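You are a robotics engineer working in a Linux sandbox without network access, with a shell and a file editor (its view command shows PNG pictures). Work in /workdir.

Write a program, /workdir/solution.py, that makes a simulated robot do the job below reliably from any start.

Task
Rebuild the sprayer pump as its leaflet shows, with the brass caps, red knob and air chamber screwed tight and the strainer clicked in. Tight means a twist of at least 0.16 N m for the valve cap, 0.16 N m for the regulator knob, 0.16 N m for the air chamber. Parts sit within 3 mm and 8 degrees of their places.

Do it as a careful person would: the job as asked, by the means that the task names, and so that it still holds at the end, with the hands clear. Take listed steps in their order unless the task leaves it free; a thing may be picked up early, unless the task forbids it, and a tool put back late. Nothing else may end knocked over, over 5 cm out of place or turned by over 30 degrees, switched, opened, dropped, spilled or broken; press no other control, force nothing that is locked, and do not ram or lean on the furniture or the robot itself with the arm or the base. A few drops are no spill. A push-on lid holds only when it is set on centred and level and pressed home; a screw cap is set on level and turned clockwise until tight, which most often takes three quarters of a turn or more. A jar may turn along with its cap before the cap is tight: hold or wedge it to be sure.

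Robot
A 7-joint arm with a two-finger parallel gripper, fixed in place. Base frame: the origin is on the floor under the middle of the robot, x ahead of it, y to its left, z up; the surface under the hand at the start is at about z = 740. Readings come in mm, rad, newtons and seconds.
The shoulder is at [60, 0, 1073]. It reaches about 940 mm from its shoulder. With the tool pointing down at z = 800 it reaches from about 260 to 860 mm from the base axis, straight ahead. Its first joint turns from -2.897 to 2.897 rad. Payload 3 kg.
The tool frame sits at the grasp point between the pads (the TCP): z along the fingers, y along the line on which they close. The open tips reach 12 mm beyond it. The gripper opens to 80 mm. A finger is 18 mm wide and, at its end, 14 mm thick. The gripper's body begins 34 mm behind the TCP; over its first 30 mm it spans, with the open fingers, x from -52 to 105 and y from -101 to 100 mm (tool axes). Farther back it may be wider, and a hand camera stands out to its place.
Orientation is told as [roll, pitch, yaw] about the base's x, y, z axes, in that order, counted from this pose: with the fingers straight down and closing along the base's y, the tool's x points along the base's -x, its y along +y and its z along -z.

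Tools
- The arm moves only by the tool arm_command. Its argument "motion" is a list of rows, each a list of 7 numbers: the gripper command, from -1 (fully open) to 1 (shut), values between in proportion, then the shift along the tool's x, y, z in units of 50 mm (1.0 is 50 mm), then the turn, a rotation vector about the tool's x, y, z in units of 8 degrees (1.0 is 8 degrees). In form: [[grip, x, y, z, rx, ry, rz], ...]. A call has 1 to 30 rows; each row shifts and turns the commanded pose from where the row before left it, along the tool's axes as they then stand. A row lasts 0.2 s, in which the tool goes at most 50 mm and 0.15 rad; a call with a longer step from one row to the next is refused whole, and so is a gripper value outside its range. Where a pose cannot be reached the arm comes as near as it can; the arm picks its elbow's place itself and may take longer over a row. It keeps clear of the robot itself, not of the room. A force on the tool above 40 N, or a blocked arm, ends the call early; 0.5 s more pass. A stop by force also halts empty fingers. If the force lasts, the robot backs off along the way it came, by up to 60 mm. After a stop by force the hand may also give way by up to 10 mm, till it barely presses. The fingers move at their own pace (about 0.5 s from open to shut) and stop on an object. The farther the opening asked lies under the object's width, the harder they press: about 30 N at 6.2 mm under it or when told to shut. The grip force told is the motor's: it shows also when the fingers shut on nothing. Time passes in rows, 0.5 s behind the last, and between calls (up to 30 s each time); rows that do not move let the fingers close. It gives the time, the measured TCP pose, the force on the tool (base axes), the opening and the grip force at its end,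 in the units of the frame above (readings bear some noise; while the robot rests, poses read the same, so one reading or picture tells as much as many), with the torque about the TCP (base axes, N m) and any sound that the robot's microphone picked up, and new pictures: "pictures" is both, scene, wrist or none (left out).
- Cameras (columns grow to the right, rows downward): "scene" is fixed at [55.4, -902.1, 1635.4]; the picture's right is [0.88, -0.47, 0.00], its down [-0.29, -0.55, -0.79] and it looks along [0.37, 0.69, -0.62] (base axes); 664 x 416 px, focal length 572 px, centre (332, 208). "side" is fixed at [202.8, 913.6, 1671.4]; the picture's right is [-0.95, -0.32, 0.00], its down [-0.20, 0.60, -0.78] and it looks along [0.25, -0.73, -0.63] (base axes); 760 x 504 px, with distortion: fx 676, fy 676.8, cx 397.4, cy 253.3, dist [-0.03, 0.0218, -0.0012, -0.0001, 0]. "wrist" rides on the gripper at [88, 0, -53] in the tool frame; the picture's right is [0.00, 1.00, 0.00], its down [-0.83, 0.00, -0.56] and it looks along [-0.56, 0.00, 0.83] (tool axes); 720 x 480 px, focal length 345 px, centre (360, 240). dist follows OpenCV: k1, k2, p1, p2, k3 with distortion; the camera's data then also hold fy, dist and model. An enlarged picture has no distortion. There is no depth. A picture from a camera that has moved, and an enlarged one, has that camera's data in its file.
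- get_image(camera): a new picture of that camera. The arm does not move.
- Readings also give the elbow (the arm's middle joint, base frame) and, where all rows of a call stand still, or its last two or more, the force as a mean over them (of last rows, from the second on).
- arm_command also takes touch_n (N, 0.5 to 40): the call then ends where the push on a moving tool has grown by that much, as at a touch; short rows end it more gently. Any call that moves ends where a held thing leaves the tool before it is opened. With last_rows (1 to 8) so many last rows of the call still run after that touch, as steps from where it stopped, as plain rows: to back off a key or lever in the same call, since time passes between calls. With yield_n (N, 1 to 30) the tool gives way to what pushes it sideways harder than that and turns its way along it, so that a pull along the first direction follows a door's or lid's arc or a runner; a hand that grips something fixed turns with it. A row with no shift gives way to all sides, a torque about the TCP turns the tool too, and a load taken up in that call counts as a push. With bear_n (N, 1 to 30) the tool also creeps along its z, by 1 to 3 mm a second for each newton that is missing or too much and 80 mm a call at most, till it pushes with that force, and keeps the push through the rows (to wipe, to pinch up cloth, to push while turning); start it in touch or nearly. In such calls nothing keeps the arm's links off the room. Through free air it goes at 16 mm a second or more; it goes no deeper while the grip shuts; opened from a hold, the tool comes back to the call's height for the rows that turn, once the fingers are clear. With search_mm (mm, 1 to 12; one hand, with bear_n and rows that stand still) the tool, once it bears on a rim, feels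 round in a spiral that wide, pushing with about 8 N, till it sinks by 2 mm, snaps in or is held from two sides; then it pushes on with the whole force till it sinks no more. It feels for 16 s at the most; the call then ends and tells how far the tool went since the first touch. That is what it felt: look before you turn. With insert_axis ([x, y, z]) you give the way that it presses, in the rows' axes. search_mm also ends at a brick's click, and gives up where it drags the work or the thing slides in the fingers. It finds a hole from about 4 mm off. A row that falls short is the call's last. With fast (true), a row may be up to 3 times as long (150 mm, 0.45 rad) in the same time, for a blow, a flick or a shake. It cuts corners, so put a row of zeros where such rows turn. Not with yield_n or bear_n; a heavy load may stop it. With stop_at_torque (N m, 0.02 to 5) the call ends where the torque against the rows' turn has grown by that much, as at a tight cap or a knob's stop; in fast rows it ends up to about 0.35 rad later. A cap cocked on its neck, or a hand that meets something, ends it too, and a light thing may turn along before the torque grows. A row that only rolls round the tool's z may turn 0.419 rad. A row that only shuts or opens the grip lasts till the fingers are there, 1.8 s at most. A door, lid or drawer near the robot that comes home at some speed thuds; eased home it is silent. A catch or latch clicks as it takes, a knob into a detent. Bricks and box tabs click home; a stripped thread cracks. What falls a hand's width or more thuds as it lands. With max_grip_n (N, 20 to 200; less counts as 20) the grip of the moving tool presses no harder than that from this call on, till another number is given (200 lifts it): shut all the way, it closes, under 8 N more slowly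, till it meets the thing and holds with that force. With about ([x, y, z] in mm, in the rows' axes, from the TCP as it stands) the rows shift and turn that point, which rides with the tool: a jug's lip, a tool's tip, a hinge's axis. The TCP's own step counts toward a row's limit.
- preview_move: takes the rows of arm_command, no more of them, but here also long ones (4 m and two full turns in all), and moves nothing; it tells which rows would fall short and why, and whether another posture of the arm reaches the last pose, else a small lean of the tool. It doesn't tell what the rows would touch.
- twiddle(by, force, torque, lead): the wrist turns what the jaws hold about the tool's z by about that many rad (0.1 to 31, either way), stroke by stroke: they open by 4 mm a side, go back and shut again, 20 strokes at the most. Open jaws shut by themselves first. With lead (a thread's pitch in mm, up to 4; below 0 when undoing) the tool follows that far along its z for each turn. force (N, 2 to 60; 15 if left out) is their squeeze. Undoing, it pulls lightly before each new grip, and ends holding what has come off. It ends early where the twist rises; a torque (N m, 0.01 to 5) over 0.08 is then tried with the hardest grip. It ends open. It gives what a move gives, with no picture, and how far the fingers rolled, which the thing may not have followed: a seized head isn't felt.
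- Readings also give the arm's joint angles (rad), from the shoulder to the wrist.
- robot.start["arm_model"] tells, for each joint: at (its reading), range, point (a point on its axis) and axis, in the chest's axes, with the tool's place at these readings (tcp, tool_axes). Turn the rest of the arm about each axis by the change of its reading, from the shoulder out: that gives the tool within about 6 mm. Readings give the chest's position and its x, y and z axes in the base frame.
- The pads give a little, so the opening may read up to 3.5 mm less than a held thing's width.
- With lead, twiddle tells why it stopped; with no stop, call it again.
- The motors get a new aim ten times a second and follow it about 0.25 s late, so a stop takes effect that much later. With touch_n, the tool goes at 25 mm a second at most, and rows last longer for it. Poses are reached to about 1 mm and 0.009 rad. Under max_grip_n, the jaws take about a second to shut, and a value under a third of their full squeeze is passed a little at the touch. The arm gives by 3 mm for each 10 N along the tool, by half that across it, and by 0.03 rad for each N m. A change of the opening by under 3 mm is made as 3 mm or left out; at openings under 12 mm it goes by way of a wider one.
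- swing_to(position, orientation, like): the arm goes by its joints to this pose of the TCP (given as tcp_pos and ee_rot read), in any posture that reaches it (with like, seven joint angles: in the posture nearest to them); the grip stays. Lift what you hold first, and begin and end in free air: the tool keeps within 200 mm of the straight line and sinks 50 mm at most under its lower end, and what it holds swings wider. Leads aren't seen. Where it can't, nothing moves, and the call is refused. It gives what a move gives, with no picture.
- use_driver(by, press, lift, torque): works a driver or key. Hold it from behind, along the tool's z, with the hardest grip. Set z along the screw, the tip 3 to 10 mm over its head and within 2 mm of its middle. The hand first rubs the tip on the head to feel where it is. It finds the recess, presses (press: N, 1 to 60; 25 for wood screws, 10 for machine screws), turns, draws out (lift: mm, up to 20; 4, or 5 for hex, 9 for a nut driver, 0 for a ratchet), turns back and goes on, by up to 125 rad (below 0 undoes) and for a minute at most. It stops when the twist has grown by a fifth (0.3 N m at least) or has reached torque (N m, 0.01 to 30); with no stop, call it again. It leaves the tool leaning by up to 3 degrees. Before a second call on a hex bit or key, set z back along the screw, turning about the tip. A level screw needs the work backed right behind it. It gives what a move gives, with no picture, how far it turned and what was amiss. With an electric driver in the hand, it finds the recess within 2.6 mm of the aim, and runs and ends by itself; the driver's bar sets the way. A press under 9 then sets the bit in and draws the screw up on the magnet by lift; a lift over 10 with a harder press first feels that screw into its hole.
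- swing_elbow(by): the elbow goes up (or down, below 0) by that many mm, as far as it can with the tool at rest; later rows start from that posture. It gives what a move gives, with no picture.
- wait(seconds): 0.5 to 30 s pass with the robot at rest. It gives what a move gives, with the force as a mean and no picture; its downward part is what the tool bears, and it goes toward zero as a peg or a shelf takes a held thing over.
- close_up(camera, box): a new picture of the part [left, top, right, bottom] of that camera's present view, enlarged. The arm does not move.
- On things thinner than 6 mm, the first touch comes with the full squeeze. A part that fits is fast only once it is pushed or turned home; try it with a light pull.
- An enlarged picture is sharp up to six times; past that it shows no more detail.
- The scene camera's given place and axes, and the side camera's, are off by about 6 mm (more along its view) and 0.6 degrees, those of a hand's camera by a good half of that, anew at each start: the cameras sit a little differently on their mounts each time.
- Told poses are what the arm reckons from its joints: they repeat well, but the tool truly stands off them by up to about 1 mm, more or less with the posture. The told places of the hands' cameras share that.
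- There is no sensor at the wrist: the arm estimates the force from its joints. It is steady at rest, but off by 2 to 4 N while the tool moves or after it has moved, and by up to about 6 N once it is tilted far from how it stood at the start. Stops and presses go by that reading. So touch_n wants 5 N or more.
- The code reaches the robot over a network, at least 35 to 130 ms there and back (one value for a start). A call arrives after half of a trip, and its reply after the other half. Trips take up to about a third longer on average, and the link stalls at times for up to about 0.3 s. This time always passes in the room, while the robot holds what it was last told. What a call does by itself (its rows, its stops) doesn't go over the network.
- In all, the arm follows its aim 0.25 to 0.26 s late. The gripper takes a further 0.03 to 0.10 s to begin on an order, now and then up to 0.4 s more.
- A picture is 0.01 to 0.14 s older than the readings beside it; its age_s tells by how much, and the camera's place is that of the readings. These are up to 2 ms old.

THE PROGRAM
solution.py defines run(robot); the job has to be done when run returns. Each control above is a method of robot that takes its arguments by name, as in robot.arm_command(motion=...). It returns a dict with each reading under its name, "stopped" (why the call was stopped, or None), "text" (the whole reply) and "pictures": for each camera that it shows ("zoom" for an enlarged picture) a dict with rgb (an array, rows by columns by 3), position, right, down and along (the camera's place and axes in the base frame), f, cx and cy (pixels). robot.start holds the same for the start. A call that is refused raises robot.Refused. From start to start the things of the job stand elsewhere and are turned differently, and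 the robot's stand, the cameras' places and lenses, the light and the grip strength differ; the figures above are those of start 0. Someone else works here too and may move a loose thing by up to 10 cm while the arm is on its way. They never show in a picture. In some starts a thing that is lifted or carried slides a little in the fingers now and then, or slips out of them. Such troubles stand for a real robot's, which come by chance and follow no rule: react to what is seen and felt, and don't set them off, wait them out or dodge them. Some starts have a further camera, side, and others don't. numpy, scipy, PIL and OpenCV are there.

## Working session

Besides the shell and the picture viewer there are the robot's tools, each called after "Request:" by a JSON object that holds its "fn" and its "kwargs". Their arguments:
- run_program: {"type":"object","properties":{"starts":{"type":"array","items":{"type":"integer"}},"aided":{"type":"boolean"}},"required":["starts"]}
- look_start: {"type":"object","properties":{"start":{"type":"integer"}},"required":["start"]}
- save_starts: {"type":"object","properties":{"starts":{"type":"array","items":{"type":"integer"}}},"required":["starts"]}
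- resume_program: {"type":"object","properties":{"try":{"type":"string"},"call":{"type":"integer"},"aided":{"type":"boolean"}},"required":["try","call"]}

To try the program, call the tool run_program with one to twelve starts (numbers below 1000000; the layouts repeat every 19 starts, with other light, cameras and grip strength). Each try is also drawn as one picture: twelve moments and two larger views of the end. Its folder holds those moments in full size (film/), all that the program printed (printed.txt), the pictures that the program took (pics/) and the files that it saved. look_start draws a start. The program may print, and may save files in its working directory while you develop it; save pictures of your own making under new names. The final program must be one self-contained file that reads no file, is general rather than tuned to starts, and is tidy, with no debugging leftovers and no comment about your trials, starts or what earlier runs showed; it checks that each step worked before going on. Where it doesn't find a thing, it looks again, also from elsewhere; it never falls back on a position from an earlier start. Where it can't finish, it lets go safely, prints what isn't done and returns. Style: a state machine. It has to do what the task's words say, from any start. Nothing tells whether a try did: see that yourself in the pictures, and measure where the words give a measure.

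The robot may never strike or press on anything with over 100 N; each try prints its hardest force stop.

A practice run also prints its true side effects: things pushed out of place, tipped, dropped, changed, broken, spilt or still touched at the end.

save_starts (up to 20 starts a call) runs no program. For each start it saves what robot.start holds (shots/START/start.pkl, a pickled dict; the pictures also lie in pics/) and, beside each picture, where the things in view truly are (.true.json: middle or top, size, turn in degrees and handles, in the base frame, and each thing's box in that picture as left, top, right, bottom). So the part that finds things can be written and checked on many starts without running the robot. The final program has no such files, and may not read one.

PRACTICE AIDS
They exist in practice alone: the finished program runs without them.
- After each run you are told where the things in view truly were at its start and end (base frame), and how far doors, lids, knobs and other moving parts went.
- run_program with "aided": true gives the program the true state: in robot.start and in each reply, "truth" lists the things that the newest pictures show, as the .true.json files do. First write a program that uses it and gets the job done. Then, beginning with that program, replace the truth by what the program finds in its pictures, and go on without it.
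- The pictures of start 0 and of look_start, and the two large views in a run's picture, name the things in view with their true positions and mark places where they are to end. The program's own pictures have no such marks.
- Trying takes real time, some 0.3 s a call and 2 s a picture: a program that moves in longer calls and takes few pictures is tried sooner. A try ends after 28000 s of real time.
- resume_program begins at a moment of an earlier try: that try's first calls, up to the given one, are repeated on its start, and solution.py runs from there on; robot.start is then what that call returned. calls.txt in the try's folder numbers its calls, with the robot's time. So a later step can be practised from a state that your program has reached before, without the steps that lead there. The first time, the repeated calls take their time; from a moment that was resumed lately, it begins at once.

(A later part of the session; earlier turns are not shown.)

```bash
cd /workdir && sed -n 1,330p src/70_job.py
```

```text
# ------------------------------------------------------------------------------------- the job

VALVES = ("valve 1", "valve 2", "valve 3")
STEPS = ([(kind, port) for kind in (SEAT, BALL) for port in (*VALVES, "regulator")]
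         + [(kind, port) for kind in (CAGE, CAP) for port in VALVES]
         + [(PLUNGER, "regulator"), (SPRING, "regulator"), (KNOB, "regulator"), (STRAINER, "inlet"),
            (RING, "chamber"), (CHAMBER, "chamber")])
# The height of each kind's foot over the table once it is fitted.
HOME = {SEAT: 22.2, BALL: 28.3, CAGE: 31.2, CAP: 35.0, PLUNGER: 43.8, SPRING: 54.3, KNOB: 42.0, STRAINER: 26.1,
        RING: 35.3, CHAMBER: 39.0}
# The height of the foot at which the hand stops, for the kinds that are then turned or pressed home.
SET_ON = {CAP: 40.0, KNOB: 48.0, CHAMBER: 44.3, STRAINER: 27.3}
SCREWED = (CAP, KNOB, CHAMBER)
DROPPED = (SEAT, BALL, CAGE, RING)      # these are let go with the fingertips on the port's rim
# What a sunken part shows once it is home: circles that have or lack a colour.
# Each is (colour, least likeness, height, radius, whether it has the colour).
MARKS = {SEAT: (("blue", 0.0, 9.0, 8.5, True), ("blue", 0.3, 9.0, 13.5, False), ("blue", 0.7, 4.5, 2.0, False)),
         BALL: (("blue", 0.0, 2.9, 6.7, False),),
         RING: (("black", -0.95, 3.0, 17.5, True), ("black", 0.0, 11.7, 13.0, False))}
SEATED = 2.0            # a held part that stays higher than this over its place has met something
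LEAD = 2.0              # the pitch of the threads
STROKE = (-1.5, 1.0)    # the last joint's angles between which the hand turns a part, well clear of its ends
STROKES = 14            # far more than any of the threads takes
TWIST = 0.3             # N m; what the threads are tightened to
LEAST_TWIST = 0.2       # N m; what they must then be felt to bear
BOUNCE = 220.0          # a part that is lost nearer than this to the pump's middle may have come to lie on it
PATIENCE = 16           # setbacks in one step before the job is given up
# Camera places (pump's frame), yaws and pitches.
PORT_VIEWS = (((-70.0, 0.0, 200.0), 0.0, 0.0), ((20.0, -75.0, 240.0), 1.5, 0.5), ((-10.0, 0.0, 290.0), 0.0, 0.3),
              ((20.0, 75.0, 240.0), -1.5, 0.5))
TABLE_VIEWS = ([((-5.0, y, 330.0), 0.0, 0.0) for y in (300.0, 20.0, -270.0)]
               + [((-200.0, y, 380.0), 0.0, 0.38) for y in (-270.0, 20.0, 300.0)])
FURTHER_VIEWS = ([((x, y, 260.0), 1.57, 0.45) for x, y in (
    (-120.0, 330.0), (60.0, 330.0), (60.0, 130.0), (-120.0, 130.0),
    (-120.0, -90.0), (60.0, -90.0), (60.0, -330.0), (-120.0, -330.0))]
    + [((-280.0, y, 300.0), 0.0, 0.45) for y in (-400.0, -130.0, 150.0)])


class State(Enum):
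    FIND_PUMP = auto()      # locates the pump and calibrates the hand camera on its ports
    SURVEY = auto()         # looks the table over for the loose parts
    CHOOSE = auto()         # picks out the part to take next
    EXAMINE = auto()        # measures it from close by
    PICK = auto()           # takes it
    PUT_DOWN = auto()       # stands it up, or puts it where it is easier to get at
    INSERT = auto()         # brings it to its port
    SCREW = auto()          # turns it tight
    PRESS = auto()          # pushes it till it clicks
    CHECK = auto()          # makes sure that it is home
    NUDGE = auto()          # helps a seat or the ring down if it has stuck on the way
    TAKE_OFF = auto()       # takes any other part off again if it is not home
    SEARCH = auto()         # looks for a part that has fallen on the pump
    RESCUE = auto()         # takes it from there
    RECOVER = auto()        # gets the hand clear after a setback
    LEAVE = auto()          # lets go and goes up
    END = auto()


class Job:
    """The state machine: each state is a method that gives the next state."""

    def __init__(self, robot):
        self.robot, self.arm, self.kinematics = robot, Arm(robot), Kinematics(robot.start)
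        self.mount, self.cast = np.zeros(6), View(robot.start["pictures"]["wrist"]).colour_cast()
        self.bench = self.planner = None
        self.calibrated = self.surveyed = False
        self.first_looks = []               # poses round the pump, with what they showed before any part was touched
        self.todo, self.setbacks = list(STEPS), 0
        self.part = self.grasp = None       # the part in question and how it is taken
        self.out_of_turn = False            # whether it is only moved, before its own step is due
        self.doubted = None                 # where it stood when it last seemed to have been moved
        self.held = None                    # the same part in the tool's frame, while it is in the hand
        self.at_port = False                # whether it may have been left at its port
        self.fast = False                   # whether it has been felt to be tight, or heard to click
        self.lost_at = None                 # where to look first for a part that has gone
        self.tried = []                     # the yaws at which the hand has tried to rescue it

    def run(self):
        state = State.FIND_PUMP
        while state is not State.END:
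            try:
                state = getattr(self, state.name.lower())()
            except (Trouble, self.robot.Refused, ValueError, cv2.error) as trouble:
                print(f"{state.name.lower()}: {trouble}")
                self.arm.take_stock()
                self.setbacks += 1
                state = State.END if state is State.LEAVE else State.RECOVER
            if self.setbacks > PATIENCE and state not in (State.LEAVE, State.END):
                state = State.LEAVE
        for kind, port in self.todo:
            print(f"not done: the {kind.name} at the {port} port")

    # ---- looking and moving

    def picture(self):
        return View(self.robot.get_image(camera="wrist")["pictures"]["wrist"], self.mount, self.cast)

    def zoom(self, points, margin=0.0):
        """An enlarged picture of some points and what lies within a margin round them."""
        eye = self.arm.pos + self.arm.axes @ (CAMERA_AT + CAMERA_AXES @ self.mount[:3])
        seen = (points - eye) @ self.arm.axes @ CAMERA_AXES
        wide = self.robot.start["pictures"]["wrist"]
        pixels = (wide["cx"], wide["cy"]) + wide["f"] * seen[:, :2] / seen[:, 2:]
        pad, size = wide["f"] * margin / seen[:, 2].mean(), np.array(np.shape(wide["rgb"])[1::-1])
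        low = np.clip(pixels.min(axis=0) - pad, 0, size - 40)
        high = np.clip(pixels.max(axis=0) + pad, low + 40, size)
        reply = self.robot.close_up(camera="wrist", box=[int(v) for v in (*low, *high)])
        return View(reply["pictures"]["zoom"], self.mount, self.cast)

    def sight_of(self, part, margin):
        return self.bench.sight(self.zoom(part.points(), margin), self.arm.opening)

    def travel(self, goal, opening=None, rest=2):
        """Goes to a pose over everything in the way."""
        arm = self.arm
        widest = max(arm.opening, opening or 0.0)
        poses = self.planner.route(arm.aim, goal, widest, self.held)
        if poses is None:
            self.withdraw()
            poses = self.planner.route(arm.aim, goal, widest, self.held)
        if poses is None:
            raise Trouble("there is no free way")
        step = 45.0 if self.held is None else 30.0
        if poses[0][2] > arm.aim[2] + 1.0:
            arm.follow(poses[0], step=20.0)
        arm.width = arm.width if opening is None else opening
        if poses[-1][2] > goal[2] + 1.0:
            arm.follow(*poses, step=step, rest=1)
            arm.follow(goal, step=15.0, rest=rest)
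        else:
            arm.follow(*poses, goal, step=step, rest=rest)

    def withdraw(self):
        """Goes up and swings the arm into an easy posture."""
        arm = self.arm
        arm.rise(max(TABLE_Z + 210.0 - arm.aim[2], 1.0), step=20.0)
        arm.aim = make_pose(level(bearing(arm.pos)) * 500.0 + UP * (TABLE_Z + 260.0), bearing(arm.pos))
        arm.anchor(self.kinematics.solve(arm.aim))

    def look_at(self, spot, height, yaw=None):
        """Takes the camera over a spot, and there lets the arm regain its usual posture.

        After a setback it stands off to one side or another, since a glare may have spoilt the last look.
        """
        arm = self.arm
        yaw = bearing(spot) + np.clip(arm.aim[3] - bearing(spot), -1.6, 3.2) if yaw is None else yaw
        off = level(2.4 * self.setbacks / 0.5) * 25.0 * (self.setbacks > 1.0)
        self.travel(self.planner.look_pose(spot, yaw, 60.0, height, off), 60.0)
        posture = self.kinematics.solve(arm.aim)
        if posture is not None and abs(posture - arm.joints).max() > 0.35:
            arm.anchor(posture)

    def hover(self, eye, yaw, pitch):
        """Takes the camera to a place high over the table, drawn in as far as the reach demands."""
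        pump = self.bench.pump
        pose = camera_pose(pump.place(eye), pump.heading + yaw, pitch)
        for _ in range(20):
            if self.kinematics.reaches_past(pose, 15.0):
                break
            pose[:3] -= 10.0 * level(bearing(pose))
        self.travel(pose, 80.0)

    def carried(self):
        """The held part, in the base frame."""
        return in_room(self.held, self.arm.pos, self.arm.axes)

    def release(self, width):
        """Lets the held part go and rises clear of it."""
        arm, top = self.arm, self.carried().points()[:, 2].max()
        arm.open(width)
        self.held = None
        arm.rise(max(top + TIP + 8.0 - arm.pos[2], 8.0))

    def fitted_part(self, step=None):
        """The part of a step, by default of the present one, where it is to end."""
        kind, port = step or self.todo[0]
        return Part.resting(kind, self.bench.pump.rim(port), UP, self.bench.pump.origin[2] + HOME[kind])

    def over_port(self, height, yaw, opening):
        """Brings the empty fingertips to a height over the rim of the present step's port."""
        rim = self.bench.pump.rim(self.todo[0][1])
        self.travel(make_pose(rim + UP * (height + TIP), yaw_at(rim, yaw)), opening)
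        return rim

    # ---- finding things

    def find_pump(self):
        arm = self.arm
        arm.rise(max(TABLE_Z + 200.0 - arm.aim[2], 1.0), step=30.0)
        arm.anchor()
        views = [View(self.robot.start["pictures"][camera]) for camera in ("wrist", "scene")]
        if self.setbacks:
            side = (0.0, 0.5, -0.5)[self.setbacks % 3]
            arm.follow(make_pose(at_height(level(side) * 520.0, 1120.0), side), rest=2)
            views = [self.picture(), View(self.robot.get_image(camera="scene")["pictures"]["scene"])]
        _, pump = max(map(spot_pump, views), key=lambda found: found[0])
        if pump is None:
            raise Trouble("the pump is not in sight")
        self.bench = Bench(pump)
        self.planner, views, self.first_looks = Planner(self.kinematics, self.bench), [], []
        for eye, yaw, pitch in PORT_VIEWS:
            self.hover(eye, yaw, pitch)
            views.append(self.zoom(pump.place(corners((-65.0, -105.0, 20.0), (65.0, 105.0, 55.0)))))
            self.first_looks.append((arm.aim.copy(), self.picture()))
        pump, mount, agree = calibrate(views, pump)
        if agree < 0.7:
            raise Trouble("the pump's ports are not where they seemed")
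        for _, view in self.first_looks:
            view.remount(mount)
        self.bench.pump, self.mount, self.calibrated, self.setbacks = pump, mount, True, 0
        return State.SURVEY

    def survey(self):
        """Looks where a part was lost, then over the table, then from other sides, till no part is missing."""
        bench, places = self.bench, TABLE_VIEWS + FURTHER_VIEWS
        if not self.surveyed:
            views = []
            for place in TABLE_VIEWS:
                self.hover(*place)
                views.append(self.picture())
            bench.leaflet = Leaflet.find([Sight(view, 80.0) for view in views[:3]], bench.pump)
            for view in views:
                bench.update(bench.sight(view, 80.0))
            self.surveyed, places = True, FURTHER_VIEWS
        if self.lost_at is not None:
            spot, self.lost_at = at_height(self.lost_at, bench.pump.origin[2]), None
            self.look_at(spot, 280.0)
            bench.update(bench.sight(self.picture(), 60.0))
            if self.part.kind in bench.missing() and apart(spot, bench.pump.origin) < BOUNCE:
                return State.SEARCH
        for place in places:
            if not bench.missing():
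                break
            self.hover(*place)
            bench.update(bench.sight(self.picture(), 80.0))
        return State.CHOOSE

    def choose(self):
        """Takes on the easiest part of the kind that is due, or else one that has to be moved first."""
        if not self.todo:
            return State.LEAVE
        planner, (kind, _) = self.planner, self.todo[0]
        stock = self.bench.stock(kind)
        if not stock:
            self.bench.refuted, self.at_port = [], True     # it may have fallen into its place
            self.setbacks += 1
            raise Trouble(f"no {kind.name} is in sight")

        def options(parts, shift_only):
            self.out_of_turn = shift_only
            return [(grasp, part) for part in parts if (grasp := planner.grasp(part, shift_only=shift_only))]

        found = (options(self.walled_in_later(), True) or options(stock, False)
                 or options([blocker for part in stock for blocker in planner.blockers(part)], True))
        if found:
            self.grasp, self.part = max(found, key=lambda o: (o[0].purpose is Purpose.FIT, o[0].merit + o[1].trust))
        else:
            print(f"no {kind.name} seems within reach")
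            self.grasp, self.part, self.out_of_turn, planner.thorough = None, stock[0], False, True
            self.setbacks += 1
            if self.setbacks > 2.0 and kind in self.bench.upset:
                return self.lose(self.part.centre)
        return State.EXAMINE

    def walled_in_later(self):
        """The parts of the last steps that the arm could not get at over the tall knob and strainer."""
        if self.setbacks > 3 or (KNOB, "regulator") not in self.todo[1:]:
            return []
        fitted = [self.fitted_part(step) for step in STEPS[:-1]]
        later = Planner(self.kinematics, replace(self.bench, loose=[], fitted=fitted))
        return [part for kind in (STRAINER, CHAMBER) for part in self.bench.stock(kind) if later.grasp(part) is None]

    def examine(self):
        """Looks at the chosen part and its neighbours from close by, and plans the grasp anew."""
        bench, guess, yaw = self.bench, self.part, self.grasp and self.grasp.pose[3]
        self.look_at(guess.centre, 180.0, yaw)
        bench.update(bench.sight(self.picture(), self.arm.opening))
        sight = self.sight_of(guess, 22.0)
        found = [part for part in find_parts(sight, bench) if part.match > 0.4 and overlap(part, guess)]
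        bench.swap([part for part in bench.loose if overlap(part, guess)])
        if not found:
            print(f"the {guess.kind.name} is not where it was")
            bench.refuted += [guess] if guess.match else []
            self.setbacks += 0.5
            return self.lose(guess.centre) if guess.kind in bench.missing() else State.SURVEY
        part = self.part = replace(found[0], trust=found[0].match * 1.5)
        if part.lying and part.kind in LIES_FROM and part.axis @ guess.axis < -0.5:
            part.axis = -part.axis      # from above, the ends of such a part look alike
        elif part.upright and part.kind in (CAP, KNOB) and hollow_share(part, sight.view) > 0.5:
            part.axis = -UP
        self.note("exam", sight)
        bench.swap([], [part])
        if self.part.kind is not guess.kind:
            self.setbacks += 0.5
            return State.SURVEY
        self.grasp = self.planner.grasp(self.part, yaw, self.out_of_turn)
        return State.PICK if self.grasp else State.CHOOSE

    # ---- handling a part

    def pick(self):
        part = self.part
        self.come_over()
        sight = self.sight_of(part, 12.0)
        self.bench.hide_foreground(sight, part)
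        self.note("pre", sight)
        if has_moved(part, sight) and (self.doubted is None or apart(self.doubted, part.centre) > 1.5):
            print(f"the {part.kind.name} seems to have been moved")
            self.doubted = part.centre
            self.setbacks += 0.5
            return State.EXAMINE
        self.straddle()
        self.lift()
        return State.INSERT if self.grasp.purpose is Purpose.FIT else State.PUT_DOWN

    def come_over(self):
        """Brings the open fingers just over the part."""
        grasp = self.grasp
        clear = self.bench.terrain(4.0).shortfall(placed(hand_points(grasp.opening), grasp.pose))
        above = max(clear, self.part.points()[:, 2].max() - grasp.pose[2] + TIP + 6.0)
        self.travel(raised(grasp.pose, above), grasp.opening)

    def straddle(self):
        """Lowers them round it. For the flat ring they go on till they touch what it lies on."""
        arm = self.arm
        if arm.lower(self.grasp.pose[2] + 2.0, 9.0, 5.0):
            raise Trouble("the fingers have met something")
        arm.rise(-2.0, rest=1)
        arm.settle(self.grasp.pose[:3], 0.4)
```

```bash
cd /workdir && sed -n 330,640p src/70_job.py
```

```text
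        arm.settle(self.grasp.pose[:3], 0.4)
        if self.part.kind is RING:
            floor = self.part.bottom + lowest_tip(arm.aim[4])
            if arm.land(floor - 1.5, 6.0) > floor + 2.2:
                raise Trouble("the fingers stand on the ring or on something beside it")
            arm.ease_off()

    def lift(self):
        arm, part = self.arm, self.part
        if not arm.close(self.grasp.span):
            raise Trouble(f"the fingers hold no {part.kind.name}")
        self.held = in_hand(part, arm.pos, arm.axes)
        if abs(self.held.centre[1]) < RING_WALL / 2:
            self.held.centre[1] = 0.0           # the fingers have centred it
        self.bench.swap([part])
        arm.rise(12.0, step=6.0)

    def put_down(self):
        arm = self.arm
        pose = self.planner.put_down(self.held, self.grasp.purpose, arm.aim)
        self.travel(raised(pose, 10.0))
        self.note("down")
        arm.lower(pose[2] - 0.5, 6.0, 1.5)
        part = self.planner.come_to_rest(self.carried(), self.grasp.purpose)
        self.release(self.grasp.opening + 2.0)
        self.setbacks += 0.5
        if not self.part.match:     # it has not been seen how it sat in the fingers
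            self.lost_at = part.centre
            return State.SURVEY
        self.bench.swap([], [part])
        return State.CHOOSE

    def insert(self):
        arm, bench, (kind, port) = self.arm, self.bench, self.todo[0]
        rim, reach = bench.pump.rim(port), self.held.at(0.0)[2]
        tops = [part.at(part.kind.height)[2] for part in bench.fitted if apart(part.centre, rim) < 10.0]
        entry = max([rim[2], *tops])
        foot, opening = bench.pump.origin[2] + SET_ON.get(kind, HOME[kind]), self.grasp.span + 6.0
        if kind in DROPPED:
            foot = max(foot, rim[2] + TIP - reach)
            opening = 16.0 if kind is RING else max(opening, 2.0 * NECK_RADIUS + 5.0)
        pose = self.planner.stance(self.held, at_height(rim, foot), opening, arm.aim[3])
        self.travel(raised(pose, entry - foot + 13.0), rest=1)
        self.note("over")
        if kind in (SEAT, RING):
            pose[:3] -= self.shift_in_hand()
        arm.heard, self.at_port = "", True
        if not arm.lower(pose[2] + entry - foot + 2.0, 9.0, 4.0):
            arm.follow(make_pose(at_height(pose, arm.aim[2]), pose[3]), rest=1)
            arm.settle(raised(pose, entry - foot + 1.5)[:3], 0.25)
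        high = arm.land(pose[2] - 2.0) - pose[2]
        self.note(f"in high {high:.1f}")
        if high > SEATED and kind is not RING:
            arm.feel_for_hole(8.0, 5.0)
            high = arm.land(pose[2] - 2.0) - pose[2]
            self.note(f"felt high {high:.1f} off {(arm.pos - pose[:3])[:2].round(1)}")
            if high > SEATED:
                raise Trouble(f"the {kind.name} does not go in")
        if kind is STRAINER:
            return State.PRESS
        arm.ease_off()
        if kind in SCREWED:
            return State.SCREW
        self.release(opening)
        return State.CHECK

    def shift_in_hand(self):
        """By how much the ring has shifted in the fingers. A seat that has shifted would jam, so it is taken anew."""
        part = self.carried()
        seen, agree = fit_outline(part, [self.sight_of(part, 8.0)], np.eye(3)[:2], spread=2.5)
        shift = seen.centre - part.centre
        self.note(f"shift {(shift @ self.arm.axes)[:2].round(1)} {agree:.2f}")
        if part.kind is RING:
            return shift * (agree > 0.35)
        if (agree < 0.6 or np.linalg.norm(shift) > 1.8) and self.setbacks < 3:
            raise Trouble("the seat has slid in the fingers")
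        return np.zeros(3)

    def screw(self):
        arm, part = self.arm, self.carried()
        self.held, arm.span, tight, stops = None, None, False, 0
        for _ in range(STROKES):
            if arm.twiddle(by=float(max(STROKE[1] - arm.joints[6], 0.3)), force=20.0, torque=TWIST, lead=LEAD):
                tight, stops = arm.feel_twist(LEAST_TWIST), stops + 1
                self.note(f"tight {tight}")
            arm.open(self.grasp.span + 9.0)
            if tight or stops > 2:
                break
            arm.roll_to(STROKE[0])
        arm.rise(part.at(part.kind.height)[2] + TIP + 10.0 - arm.pos[2])
        arm.aim[4] = 0.0
        arm.anchor()
        self.fast = tight
        return State.CHECK

    def press(self):
        arm, start = self.arm, self.arm.aim.copy()
        while "snap" not in arm.heard and arm.force[2] < 31.0 and arm.aim[2] > start[2] - 20.0:
            arm.push(1.5, rest=2)
        self.note(f"pressed {arm.heard}")
        arm.ease_off()
        self.fast = "snap" in arm.heard
        if not self.fast:
            raise Trouble("the strainer has not clicked")
        self.release(self.grasp.span + 6.0)
        return State.CHECK

    def check(self):
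        part = self.fitted_part()
        high = self.look_into_port(part) if part.kind in MARKS else self.feel_for_top(part)
        if abs(high) < 2.3 and (self.fast or part.kind not in (*SCREWED, STRAINER)):
            self.bench.fitted.append(part)
            self.todo.pop(0)
            self.setbacks, self.at_port, self.fast, self.planner.thorough, self.tried = 0, False, False, False, []
            return State.CHOOSE
        self.setbacks += 1
        self.part = replace(part, centre=part.centre + UP * max(high, 0.0))
        print(f"the {part.kind.name} is not {'home' if high > -2.3 else 'at its port'}")
        if high <= -2.3 or part.kind is RING or self.setbacks % 5.0 >= 4.0:
            return self.lose(part.centre)
        return State.NUDGE if part.kind in MARKS else State.TAKE_OFF

    def look_into_port(self, part):
        """By how much a sunken part seems too high: 0 if it is home, far below that if it is not there."""
        rim = self.bench.pump.rim(self.todo[0][1])
        slant = 0.47 if part.kind is RING else 10.0 / (rim[2] - self.bench.pump.origin[2] - BORE_FLOOR)
        for turn in (0.0, 1.2):
            yaw = yaw_at(rim, self.arm.aim[3] - np.copysign(turn, self.arm.aim[3] - bearing(rim)))
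            self.travel(camera_pose(rim + 185.0 * (UP - slant * level(yaw)), yaw, 0.0), 60.0)
            view = self.zoom(part.points(), 22.0)
            shares = mark_shares(part, rim, view)
            self.note(f"check {np.round(shares, 2)} {port_share(part, rim, view):.2f}", view)
            if min(shares) > 0.7:
                return 0.0
        return rim[2] - part.bottom if part.kind is not BALL and port_share(part, rim, view) > 0.08 else -np.inf

    def feel_for_top(self, part):
        """By how much the top of a part that stands out of its port is too high."""
        arm, top = self.arm, part.at(part.kind.height)
        rim = self.bench.pump.rim(self.todo[0][1])
        if apart(arm.pos, top) > 10.0 or abs(arm.aim[4]) > 0.1:
            self.over_port(top[2] - rim[2] + 25.0, bearing(top), arm.opening)
        arm.width = 0.0
        arm.follow(make_pose(at_height(top, arm.aim[2]), arm.aim[3]), rest=3)
        high = arm.land(top[2] + TIP - 5.0, 6.0) - TIP - top[2]
        self.note(f"touch {high:.1f}")
        arm.rise(15.0)
        arm.anchor()
        return high

    def nudge(self):
        """Centres the ring between the fingers, from two sides, or presses a seat in with them shut."""
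        arm, heading = self.arm, self.bench.pump.heading
        if self.part.kind is RING:
            for yaw in (heading - np.pi / 4, heading + np.pi / 4):
                rim = self.over_port(12.0, yaw, 54.0)
                arm.land(rim[2] + TIP - 7.0)
                arm.open(2.0 * RING.radius - 1.0)
                arm.open(50.0)
                arm.rise(20.0)
        else:
            rim = self.over_port(16.0, heading + 0.8 * (self.setbacks % 3.0 - 1.0), 0.0)
            arm.land(rim[2] + TIP - 1.0, 14.0)
            self.note("poked")
            arm.rise(rim[2] + TIP + 15.0 - arm.aim[2], step=5.0)
            arm.anchor()
        return State.CHECK

    def take_off(self):
        """Takes a part that is not home off its port again."""
        arm, part = self.arm, self.part
        self.grasp = self.planner.at_port(part)
        if self.grasp is None:
            return self.lose(part.centre)
        self.come_over()
        self.straddle()
        if part.kind in SCREWED:
            for _ in range(2):
                if arm.twiddle(by=-31.0, force=30.0, lead=-LEAD):
                    break
            part.centre[2] += arm.pos[2] - self.grasp.pose[2]
        self.lift()
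        self.at_port = False
        arm.rise(25.0)
        arm.aim[4] = 0.0
        arm.anchor()
        return State.PUT_DOWN

    # ---- setbacks and the end

    def lose(self, spot):
        """Notes where the part was last known to be; gives the state in which to look for it."""
        self.lost_at, self.at_port = spot, False
        self.bench.upset.add(self.part.kind)
        return State.SEARCH if self.setbacks > 3.0 and apart(spot, self.bench.pump.origin) < BOUNCE else State.SURVEY

    def search(self):
        bench, kind, views, self.lost_at = self.bench, self.part.kind, [], None
        for pose, _ in self.first_looks:
            self.travel(pose, 80.0)
            views.append(self.picture())
        cloud = find_stray(kind, [view for _, view in self.first_looks], views, bench)
        self.note("search", (views, cloud))
        if cloud is None and self.part in bench.loose and self.part.match > 0.6:
            cloud = self.part.points(48)
        if cloud is None:
            return State.SURVEY
        self.part = Part.resting(kind, cloud.mean(axis=0), UP, cloud[:, 2].min())
        if kind is RING and apart(self.part.centre, self.fitted_part().centre) < 9.0:
            return State.NUDGE
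        bench.swap([part for part in bench.loose
                    if part not in bench.others(kind) and apart(part.centre, self.part.centre) < kind.radius + 6.0])
        self.planner.thorough = True
        self.grasp = self.planner.fishing(kind, cloud, self.tried)
        self.note("plan")
        return State.SURVEY if self.grasp is None else State.RESCUE

    def rescue(self):
        arm, grasp = self.arm, self.grasp
        self.tried.append(grasp.pose[3])
        self.travel(raised(grasp.pose, 45.0), grasp.opening)
        arm.land(grasp.pose[2] - 5.0, 7.0)
        arm.ease_off()
        self.held = in_hand(self.part, arm.pos, arm.axes)
        self.note(f"landed {arm.pos[2] - grasp.pose[2]:.1f} depth {TIP - self.held.centre[2]:.1f}")
        if self.held.centre[2] < TIP + 1.7 and arm.seize():        # shutting on its very edge would wedge the fingers
            self.note("seized")
            return State.PUT_DOWN
        print(f"the fingers hold no {self.part.kind.name}")
        self.held = None
        self.setbacks += 1
        arm.open(grasp.opening)
        arm.rise(45.0)
        arm.anchor()
        return State.SEARCH if len(self.tried) % 3 else State.SURVEY

    def recover(self):
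        arm = self.arm
        if not self.calibrated:
            return State.FIND_PUMP
        if self.held is not None and arm.holding():
            arm.rise(25.0)
            arm.anchor()
            self.at_port = False
            if self.grasp.purpose is Purpose.FIT or self.setbacks > 3:
                self.grasp.purpose = Purpose.SHIFT
            return State.PUT_DOWN
        spot, lost, self.held = arm.pos, self.held is not None, None
        if lost and self.part.kind is self.todo[0][0] and apart(spot, self.fitted_part().centre) < 45.0:
            self.at_port = True
        arm.open(max(arm.opening + 6.0, 36.0 if self.at_port else 25.0))
        arm.rise(max(self.bench.pump.origin[2] + 130.0 - arm.pos[2], 10.0), step=15.0)
        arm.anchor(self.kinematics.solve(arm.aim))
        if self.at_port:
            return State.CHECK
        upset = self.part is not None and self.part.kind in self.bench.upset
        return self.lose(spot) if lost or upset else State.SURVEY

    def leave(self):
        arm = self.arm
        if arm.holding():
            arm.lower(TABLE_Z + TIP, 6.0, 3.0)
        arm.open(arm.opening + 12.0)
        arm.rise(max(TABLE_Z + 200.0 - arm.pos[2], 10.0), step=20.0)
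        return State.END

    def note(self, *what):
        pass


def has_moved(part, sight):
    """Whether a sight shows that a part is no longer where it was measured."""
    if sight.shown_share(part) < 0.4:
        return False
    seen, agree = fit_resting(part, [sight])
    shifted = apart(seen.centre, part.centre) > 2.5 or seen.axis @ part.axis < 0.99
    return sight.colour_share(part) < 0.45 or (agree > 0.5 and shifted)


def hollow_share(part, view):
    """How much of the edge of its threaded hole a standing cap or knob shows on top: none, unless it is upside down."""
    light = np.log(cv2.GaussianBlur(view.rgb, (0, 0), 1.0).sum(axis=2) + 24.0)
    rings = [sample(light, view.project(part.rings([(part.kind.height, radius)], 36)))
             for radius in np.arange(12.0, 17.1, 0.25)]
    return float(np.mean(np.max(np.subtract(rings[4:], rings[:-4]), axis=0) > 0.07))


def mark_shares(part, rim, view):
    """For each mark of a part that is home, how much of it a view shows, of what the port's neck leaves to be seen."""
    like, shares = likeness(view), []
    for colour, least, height, radius, wanted in MARKS[part.kind]:
        pixels = view.project(part.rings([(height, radius)], 48))
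        crossing = np.linalg.norm(view.on_plane(pixels, rim[2]) - rim, axis=1)
        seen = crossing > min(NECK_RADIUS + 0.5, radius - 1.0) if part.kind is RING else crossing < BORE_RADIUS - 2.5
        shares.append(float(np.mean((sample(like[colour], pixels[seen]) > least) == wanted)))
    return shares


def port_share(part, rim, view):
    """The share of a port's mouth, or for the ring of its surroundings, that has a part's colour."""
    radii = np.arange(12.0, 22.0) if part.kind is RING else np.arange(1.0, 11.0)
    pixels = view.project(rim + np.vstack([circle(32) * radius for radius in radii]))
    return float(np.mean(sample(likeness(view)[part.kind.pieces[0][0]], pixels) > 0.5))


def run(robot):
    Job(robot).run()
```

```bash
cd /workdir && cat src/50_bench.py; cat dev/t13.py; cat dev/log.py; cat dev/inject.py; cat build.sh
```

```text
class Terrain:
    """The heights of all that stands on the table, widened by a margin."""
    CORNER, SIZE = np.array([-600.0, -800.0]), (1600, 1100)

    def __init__(self, pump, blocks, margin, floor=1.2):
        self.pump = pump
        self.heights = np.full(self.SIZE, floor, np.float32)
        for block in sorted(blocks, key=lambda b: b.top):
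            paint(self.heights, block.points(margin)[:24, :2] - self.CORNER, float(max(block.top + margin, floor)))

    def depths(self, points):
        """How far under its surface each point lies."""
        local = self.pump.local(points)
        columns, rows = np.round(np.clip(local[:, :2] - self.CORNER, 0, np.subtract(self.SIZE[::-1], 1))).astype(int).T
        return self.heights[rows, columns] - local[:, 2]

    def shortfall(self, points):
        """By how much points must be raised to be clear; 0 or less if they are."""
        return float(self.depths(points).max())

    def hides(self, points, eye):
        """For each point, whether it stands between that and an eye."""
        ways = (eye - points) / (eye[2] - points[:, 2:])
        return np.any([self.depths(points + ways * rise) > 0 for rise in np.arange(4.0, 90.0, 5.0)], axis=0)


@dataclass
class Bench:
    """What is known of the table: the pump, the parts fitted to it and the loose ones."""
    pump: Pump
    leaflet: Leaflet = field(default_factory=Leaflet)
    loose: list = field(default_factory=list)
    fitted: list = field(default_factory=list)
    refuted: list = field(default_factory=list)     # parts that a close look did not find where they seemed to be
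    upset: set = field(default_factory=set)         # kinds of which a part has been out of the hand's control

    def blocks_of(self, part):
        blocks, axis = [], part.axis @ turn_z(self.pump.heading)
        for _, profile in part.kind.pieces:
            low, high, radius = profile[0][0], profile[-1][0], max(r for _, r in profile)
            middle = self.pump.local(part.at((low + high) / 2))
            top = self.pump.local(part.rings(profile, 16))[:, 2].max()
            run = np.hypot(*axis[:2]) * (high - low) / 2
            rounding = radius * abs(axis[2])
            blocks.append(Block(middle[:2], (run, radius - rounding), rounding, top, turn=np.arctan2(axis[1], axis[0])))
        return blocks

    def blocks(self, without=()):
        parts = [block for part in self.loose + self.fitted if part not in without for block in self.blocks_of(part)]
        return FIXTURES + OTHER_JOBS + self.leaflet.blocks() + parts

    def terrain(self, margin, without=()):
        return Terrain(self.pump, self.blocks(without), margin)

    def airway(self):
        """The terrain for travel, which also keeps over loose parts that are not where they were seen."""
        return Terrain(self.pump, self.blocks(), margin=12.0, floor=49.0)

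    def sight(self, view, opening):
        """A view in which all but the loose parts is accounted for."""
        sight = Sight(view, opening)
        for block in FIXTURES:
            if block.colours:
                sight.ignore(self.pump.place(block.points()), block.colours)
        for part in self.fitted:
            sight.ignore(part.points())
        for points in [self.leaflet.points()] + [block.points() for block in OTHER_JOBS[:2]]:
            sight.hidden |= sight.covered(self.pump.place(points), 1.5)
        spots = self.pump.local(view.on_plane(view.grid(), self.pump.origin[2]))[..., :2]
        sight.hidden |= np.any((spots < TABLE_AREA[0]) | (spots > TABLE_AREA[1]), axis=-1)
        return sight

    def hide_foreground(self, sight, part):
        """Rules out those pixels of a sight in which something may stand in front of a part."""
        others = [block for other in self.loose + self.fitted if other is not part for block in self.blocks_of(other)]
        eye = sight.view.eye
        for block in FIXTURES + others:
            points = self.pump.place(block.points())
            nearer = np.min((points - part.centre) @ unit(at_height(part.centre - eye, 0.0))) < 0.0
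            if nearer and points[:, 2].max() > part.bottom + 2.0 and apart(points.mean(axis=0), part.centre) < 150.0:
                sight.hidden |= sight.covered(points, 1.0)

    def floor_at(self, view, pixel, rise):
        """The height of what a part rests on, if its middle is seen at a pixel and lies so far above that."""
        for block in (RING_BAR, RACK, RED_PLATE):
            floor = self.pump.origin[2] + block.top
            if block.holds(self.pump.local(view.on_plane(pixel, floor + rise)), 3.0):
                return floor
        return self.pump.origin[2]

    def update(self, sight):
        """Takes in what a sight shows of the loose parts: they may be new, moved or gone."""
        self.loose = [part for part in self.loose if sight.shown_share(part) < 0.9 or sight.colour_share(part) > 0.25]
        for part in self.loose:
            if sight.shown_share(part) < 0.7:
                sight.ignore(part.points())
        for part in find_parts(sight, self):
            if part.match < 0.48 or sight.shown_share(part) < 0.4:
                continue
            part.trust = part.match * sight.shown_share(part) ** 2 * sight.view.scale(part.centre) ** 0.3
            if any(overlap(part, other) and part.trust < 1.15 * other.trust for other in self.refuted):
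                continue
            rivals = [other for other in self.loose if overlap(part, other)]
            if all(part.trust > other.trust or sight.colour_share(other) < 0.5 < sight.shown_share(other)
                   for other in rivals):
                self.swap(rivals, [part])

    def swap(self, old, new=()):
        self.loose = [part for part in self.loose if part not in old] + list(new)

    def left(self, kind):
        return kind.count - sum(part.kind is kind for part in self.fitted)

    def unfitted(self):
        return [kind for kind in KINDS if self.left(kind)]

    def stock(self, kind):
        """The loose parts of a kind, as many as there should be, the surest first."""
        parts = [part for part in self.loose if part.kind is kind]
        return sorted(parts, key=lambda part: -part.trust)[:self.left(kind)]

    def others(self, kind):
        """The loose parts that are surely of another kind."""
        return [part for other in KINDS for part in self.stock(other) if other is not kind and part.trust > 0.5]

    def missing(self):
        return [kind for kind in KINDS if len(self.stock(kind)) < self.left(kind)]


def overlap(a, b):
    """Whether two parts would stand in each other, so that they must be one thing."""
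    spines = [np.array([part.at(height) for height in np.linspace(0.25, 0.75, 4) * part.kind.height])[:, :2]
              for part in (a, b)]
    gap = np.linalg.norm(spines[0][:, None] - spines[1], axis=-1).min()
    return gap < 0.6 * sum(min(max(r for _, r in profile) for _, profile in part.kind.pieces) for part in (a, b))
import sys,pickle,time; sys.path.insert(0,'/workdir/dev')
from lib import *
import lib
class U(pickle.Unpickler):
    pass
def load(s):
    B0,start=pickle.load(open(f'/workdir/dev/bench{s}.pkl','rb')); K={k.name:k for k in KINDS}
    B=Bench(B0.pump); B.leaflet=B0.leaflet; B.loose=[replace(p,kind=K[p.kind.name]) for p in B0.loose]; B.loose=[p for k in KINDS for p in B.stock(k)]
    return B,Kinematics(start)
def show(B,PL,p,g):
    n=p.kind.name.split()[-1]
    if g is None: return f'{n}:NONE@{B.pump.local(p.centre).round()[:2]}r{apart(p.centre,(60,0)):.0f}'
    m=max([m for m in MARGINS if B.terrain(m,[p]).shortfall(placed(hand_points(round(g.opening)),g.pose))<=0]+[0])
    return f'{n}:{g.purpose.name[:2]}{"E" if g.span==p.kind.height and p.lying else ""} r{apart(p.centre,(60,0)):.0f} {g.pose[3]-bearing(p.centre):.1f}/{g.pose[4]:.1f} m{m}'
if __name__=='__main__':
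  for s in map(int,sys.argv[1:]):
    B,K=load(s); PL=Planner(K,B); out=[]; t0=time.time(); done=[]
    for kind,port in STEPS:
        opts=[(PL.grasp(p),p) for p in B.stock(kind)]; ok=[o for o in opts if o[0]]
        if not ok:
            g,p=opts[0]; bl=PL.blockers(p); out.append(show(B,PL,p,g)+' bl '+str([show(B,PL,b,PL.grasp(b,shift_only=True)) for b in bl]))
        else:
            g,p=max(ok,key=lambda o:(o[0].purpose is Purpose.FIT,o[0].merit)); t=show(B,PL,p,g)
            if g.purpose is not Purpose.FIT:
                B.loose.remove(p); held=in_hand(p,g.pose[:3],tool_axes(*g.pose[3:]))
                try: PL.put_down(held,g.purpose,raised(g.pose,20))
                except Trouble: t+=' NOROOM'
            if 'NOROOM' in t or t.endswith('m1.0') or 'E r' in t or g.pose[4]>0.75 and g.purpose is Purpose.SHIFT: out.append(t)
        if p in B.loose: B.loose.remove(p)
        B.fitted.append(Part.resting(kind,B.pump.rim(port),UP,B.pump.origin[2]+HOME[kind]))
    print(s,f'{time.time()-t0:.0f}s',' | '.join(out),flush=True)

# ---- dev hooks
import pickle, traceback, zlib
_LOG=open('log.txt','w'); _TR=open('trace.txt','w'); _REC=[]; _SEARCH=[]
def L(*a): _LOG.write(' '.join(str(x) for x in a).replace(', ',',')+'\n'); _LOG.flush()
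_print=print
def print(*a):
    if 'not done' not in str(a[0]): L('!!',_JOB[0].robot.n,*a); _print(str(a[0])[:110])
def R(x,n=1): return np.round(np.asarray(x,float),n).tolist()
KNOWN=('text','pictures','truth','stopped','joint angles','joints allow a turn about the tool\'s z of','elbow','chest position','chest axes','time_s','tcp_pos','ee_rot','wrist_force','ft_torque','opening','gripper_force','mean force','stops so far','strokes')
class Spy:
    def __init__(s,r): s.r=r; s.start=r.start; s.Refused=r.Refused; s.n=0; s.truth=[]
    def __getattr__(s,name):
        def call(**k):
            rep=getattr(s.r,name)(**k); s.n+=1
            if rep.get('pictures'): s.truth=rep.get('truth') or []
            if 'tcp_pos' in rep:
                _TR.write(f"{s.n} {rep['time_s']} {name} {[a for a in k if a!='motion']} {rep['tcp_pos']} {rep['ee_rot']} o{rep['opening']} g{rep['gripper_force']} F{rep['wrist_force']} T{rep['ft_torque']} j{R(rep['joint angles'],2)}\n".replace(', ',',')); _TR.flush()
                ex={a:b for a,b in rep.items() if a not in KNOWN and not a.startswith('stopped in')}
                st=rep.get('stopped'); st=None if st and 'as much as was asked' in st else st
                if st or ex: L(f'  #{s.n} {name}',str(st)[:110],str(ex)[:260])
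            return rep
        return call
def _near(job,kind,c):
    T=[t for t in job.robot.truth if t['name']==kind.name]
    t=min(T,key=lambda t:np.linalg.norm(np.array(t['centre'])-c)) if T else None
    return t if t and np.linalg.norm(np.array(t['centre'])-c)<40 else None
def _keep(self,what,p,v,t=None,**more):
    arm=self.arm; _REC.append(dict(what=what,n=self.robot.n,kind=p.kind.name,pic=v.picture,mount=self.mount,cast=self.cast,pos=arm.pos,axes=arm.axes,opening=arm.opening,centre=p.centre,axis=p.axis,truth=t,**more))
def _note(self,what,sight=None):
    arm=self.arm; s=f'{what} z{arm.pos[2]:.1f} o{arm.opening} F{R(arm.force,0)}'
    if what=='pre':
        p=self.part; q,ag=fit_resting(p,[sight]); t=_near(self,q.kind,q.centre)
        s=f'pre {self.grasp.purpose.name} at{R(p.centre,0)} m{p.match:.2f} y{self.grasp.pose[3]-bearing(arm.pos):.1f} p{self.grasp.pose[4]:.1f} fit{R((q.centre-p.centre)[:2])} {ag:.2f} sh{sight.shown_share(p):.2f} co{sight.colour_share(p):.2f} truth{t and R(np.array(t["centre"])-p.centre)}'
        _keep(self,what,p,sight.view,t)
    if what=='exam':
        p=self.part; t=_near(self,p.kind,p.centre); _keep(self,what,p,sight.view,t)
        if p.upright and not (t and t['tilt']>20): return
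        s=f'exam axis{R(p.axis)} m{p.match:.2f} truth{t and (R(np.array(t["centre"])-p.centre),t["tilt"])}'
    if what in ('over','down'):
        p=self.carried(); S=self.sight_of(p,8.0); t=_near(self,p.kind,p.centre)
        q,ag=fit_outline(p,[S],arm.axes.T[[0,2]],spread=1.0)
        s=f'{what} o{arm.opening} fit{R(((q.centre-p.centre)@arm.axes)[[0,2]])} {ag:.2f} sh{S.shown_share(p):.2f} co{S.colour_share(p):.2f} truth{t and (R((np.array(t["centre"])-p.centre)@arm.axes),t["tilt"])}'
        _keep(self,what,p,S.view,t)
    if what.startswith('check'):
        p=self.fitted_part(); t=_near(self,p.kind,p.centre); s=f'{what} truth{t and (R(np.array(t["centre"])-p.centre),t["tilt"])}'
        _keep(self,'check',p,sight,t)
    if what=='search':
        views,cloud=sight; pump=self.bench.pump; m=None if cloud is None else cloud.mean(0)
        T=[(R(pump.local(np.array(t['centre'])),0),t['tilt']) for t in self.robot.truth if t['name']==self.part.kind.name and apart(t['centre'],pump.origin)<230 and not any(np.linalg.norm(t['centre']-f.centre)<3 for f in self.bench.fitted)]
        s=f'search {None if m is None else (len(cloud),R(pump.local(m),0))} truth{T}'.replace('.0','')
        _SEARCH.append(dict(n=self.robot.n,kind=self.part.kind.name,pics=[v.picture for v in views],before=[v.picture for _,v in self.first_looks],fitted=[(p.kind.name,p.centre) for p in self.bench.fitted],loose=[(p.kind.name,p.centre,p.axis) for p in self.bench.loose],truth=T))
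    if what=='plan':
        g=self.grasp; s='plan '+(f'at{R(self.bench.pump.local(g.pose[:3]),0)} y{wrap(g.pose[3]-self.bench.pump.heading):.1f} p{g.pose[4]:.1f} w{g.span:.0f} o{g.opening}' if g else 'NONE')
    if what.startswith('tight'): s+=f' twist {arm.reply["ft_torque"][2]:.2f}'
    L(f'{arm.reply["time_s"]:.0f}s #{self.robot.n}',(self.part.kind.name.split()[-1] if self.part else ''),s)
Job.note=_note
_JOB=[None]
def setup(job): pass
def run(robot):
    job=_JOB[0]=Job(Spy(robot)); job.seed=zlib.crc32(np.asarray(robot.start['pictures']['wrist']['rgb']).tobytes()); setup(job)
    try: job.run()
    except Exception: L(traceback.format_exc()); _print(traceback.format_exc()[-400:])
    L('END',len(job.todo))
    pickle.dump(dict(rec=_REC,search=_SEARCH,pump=job.bench and (job.bench.pump.origin,job.bench.pump.heading),leaflet=job.bench and (job.bench.leaflet.foot,job.bench.leaflet.turn)),open('rec.pkl','wb'))

# ---- fault injection: open the hand during carries
INJECT=dict(p=0.3,ring=1)
def setup(job):
    rng=np.random.default_rng(job.seed); arm=job.arm; follow=arm.follow; done={}
    def f(*poses,step=45.0,rest=0):
        if job.held is not None and arm.span is not None and apart(arm.aim,poses[-1])>60 and job.grasp.purpose is Purpose.FIT:
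            key=job.todo[0]; n=done.get(key,0); done[key]=n+1
            if (key[0] is RING and n<INJECT['ring']) or (n==0 and key[0] is not BALL and rng.random()<INJECT['p']):
                P=np.array([arm.aim,*poses]); run=np.r_[0,np.cumsum(np.linalg.norm(np.diff(P[:,:2],axis=0),axis=1))]
                s=run[-1]-rng.uniform(0,min(run[-1],130.0)) if rng.random()<0.75 else rng.uniform(0,run[-1])
                cut=np.array([np.interp(s,run,c) for c in P.T]); head=[p for p,r in zip(poses,run[1:]) if r<s]+[cut]
                rows=arm.rows_through(head,step); w=arm.width; arm.width=arm.opening+10; span=arm.span; arm.span=None
                rows[-1][0]=arm.row()[0]; arm.send(rows+[arm.row()]); arm.width=w; arm.send([arm.row()]*2); arm.span=span
                L(f'INJECT #{job.robot.n}',key[0].name,R(job.bench.pump.local(arm.pos),0))
                if arm.holding(): arm.aim=cut; return follow(*[p for p,r in zip(poses,run[1:]) if r>=s],step=step,rest=rest)
                raise Trouble('the part has slipped out of the fingers')
        return follow(*poses,step=step,rest=rest)
    arm.follow=f
#!/bin/bash
# with snippets: dev build; without: the clean program (notes stripped)
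cd /workdir; cat src/*.py > dev/lib.py
if [ $# -gt 0 ]; then cat dev/lib.py "$@" > solution.py; else python - <<'PY'
import re
s=open('dev/lib.py').read()
s=s.replace('\n    def note(self, *what):\n        pass\n','')
s=re.sub(r'(?m)^ +self\.note\(.*\)\n','',s)
open('solution.py','w').write(s)
PY
fi
```

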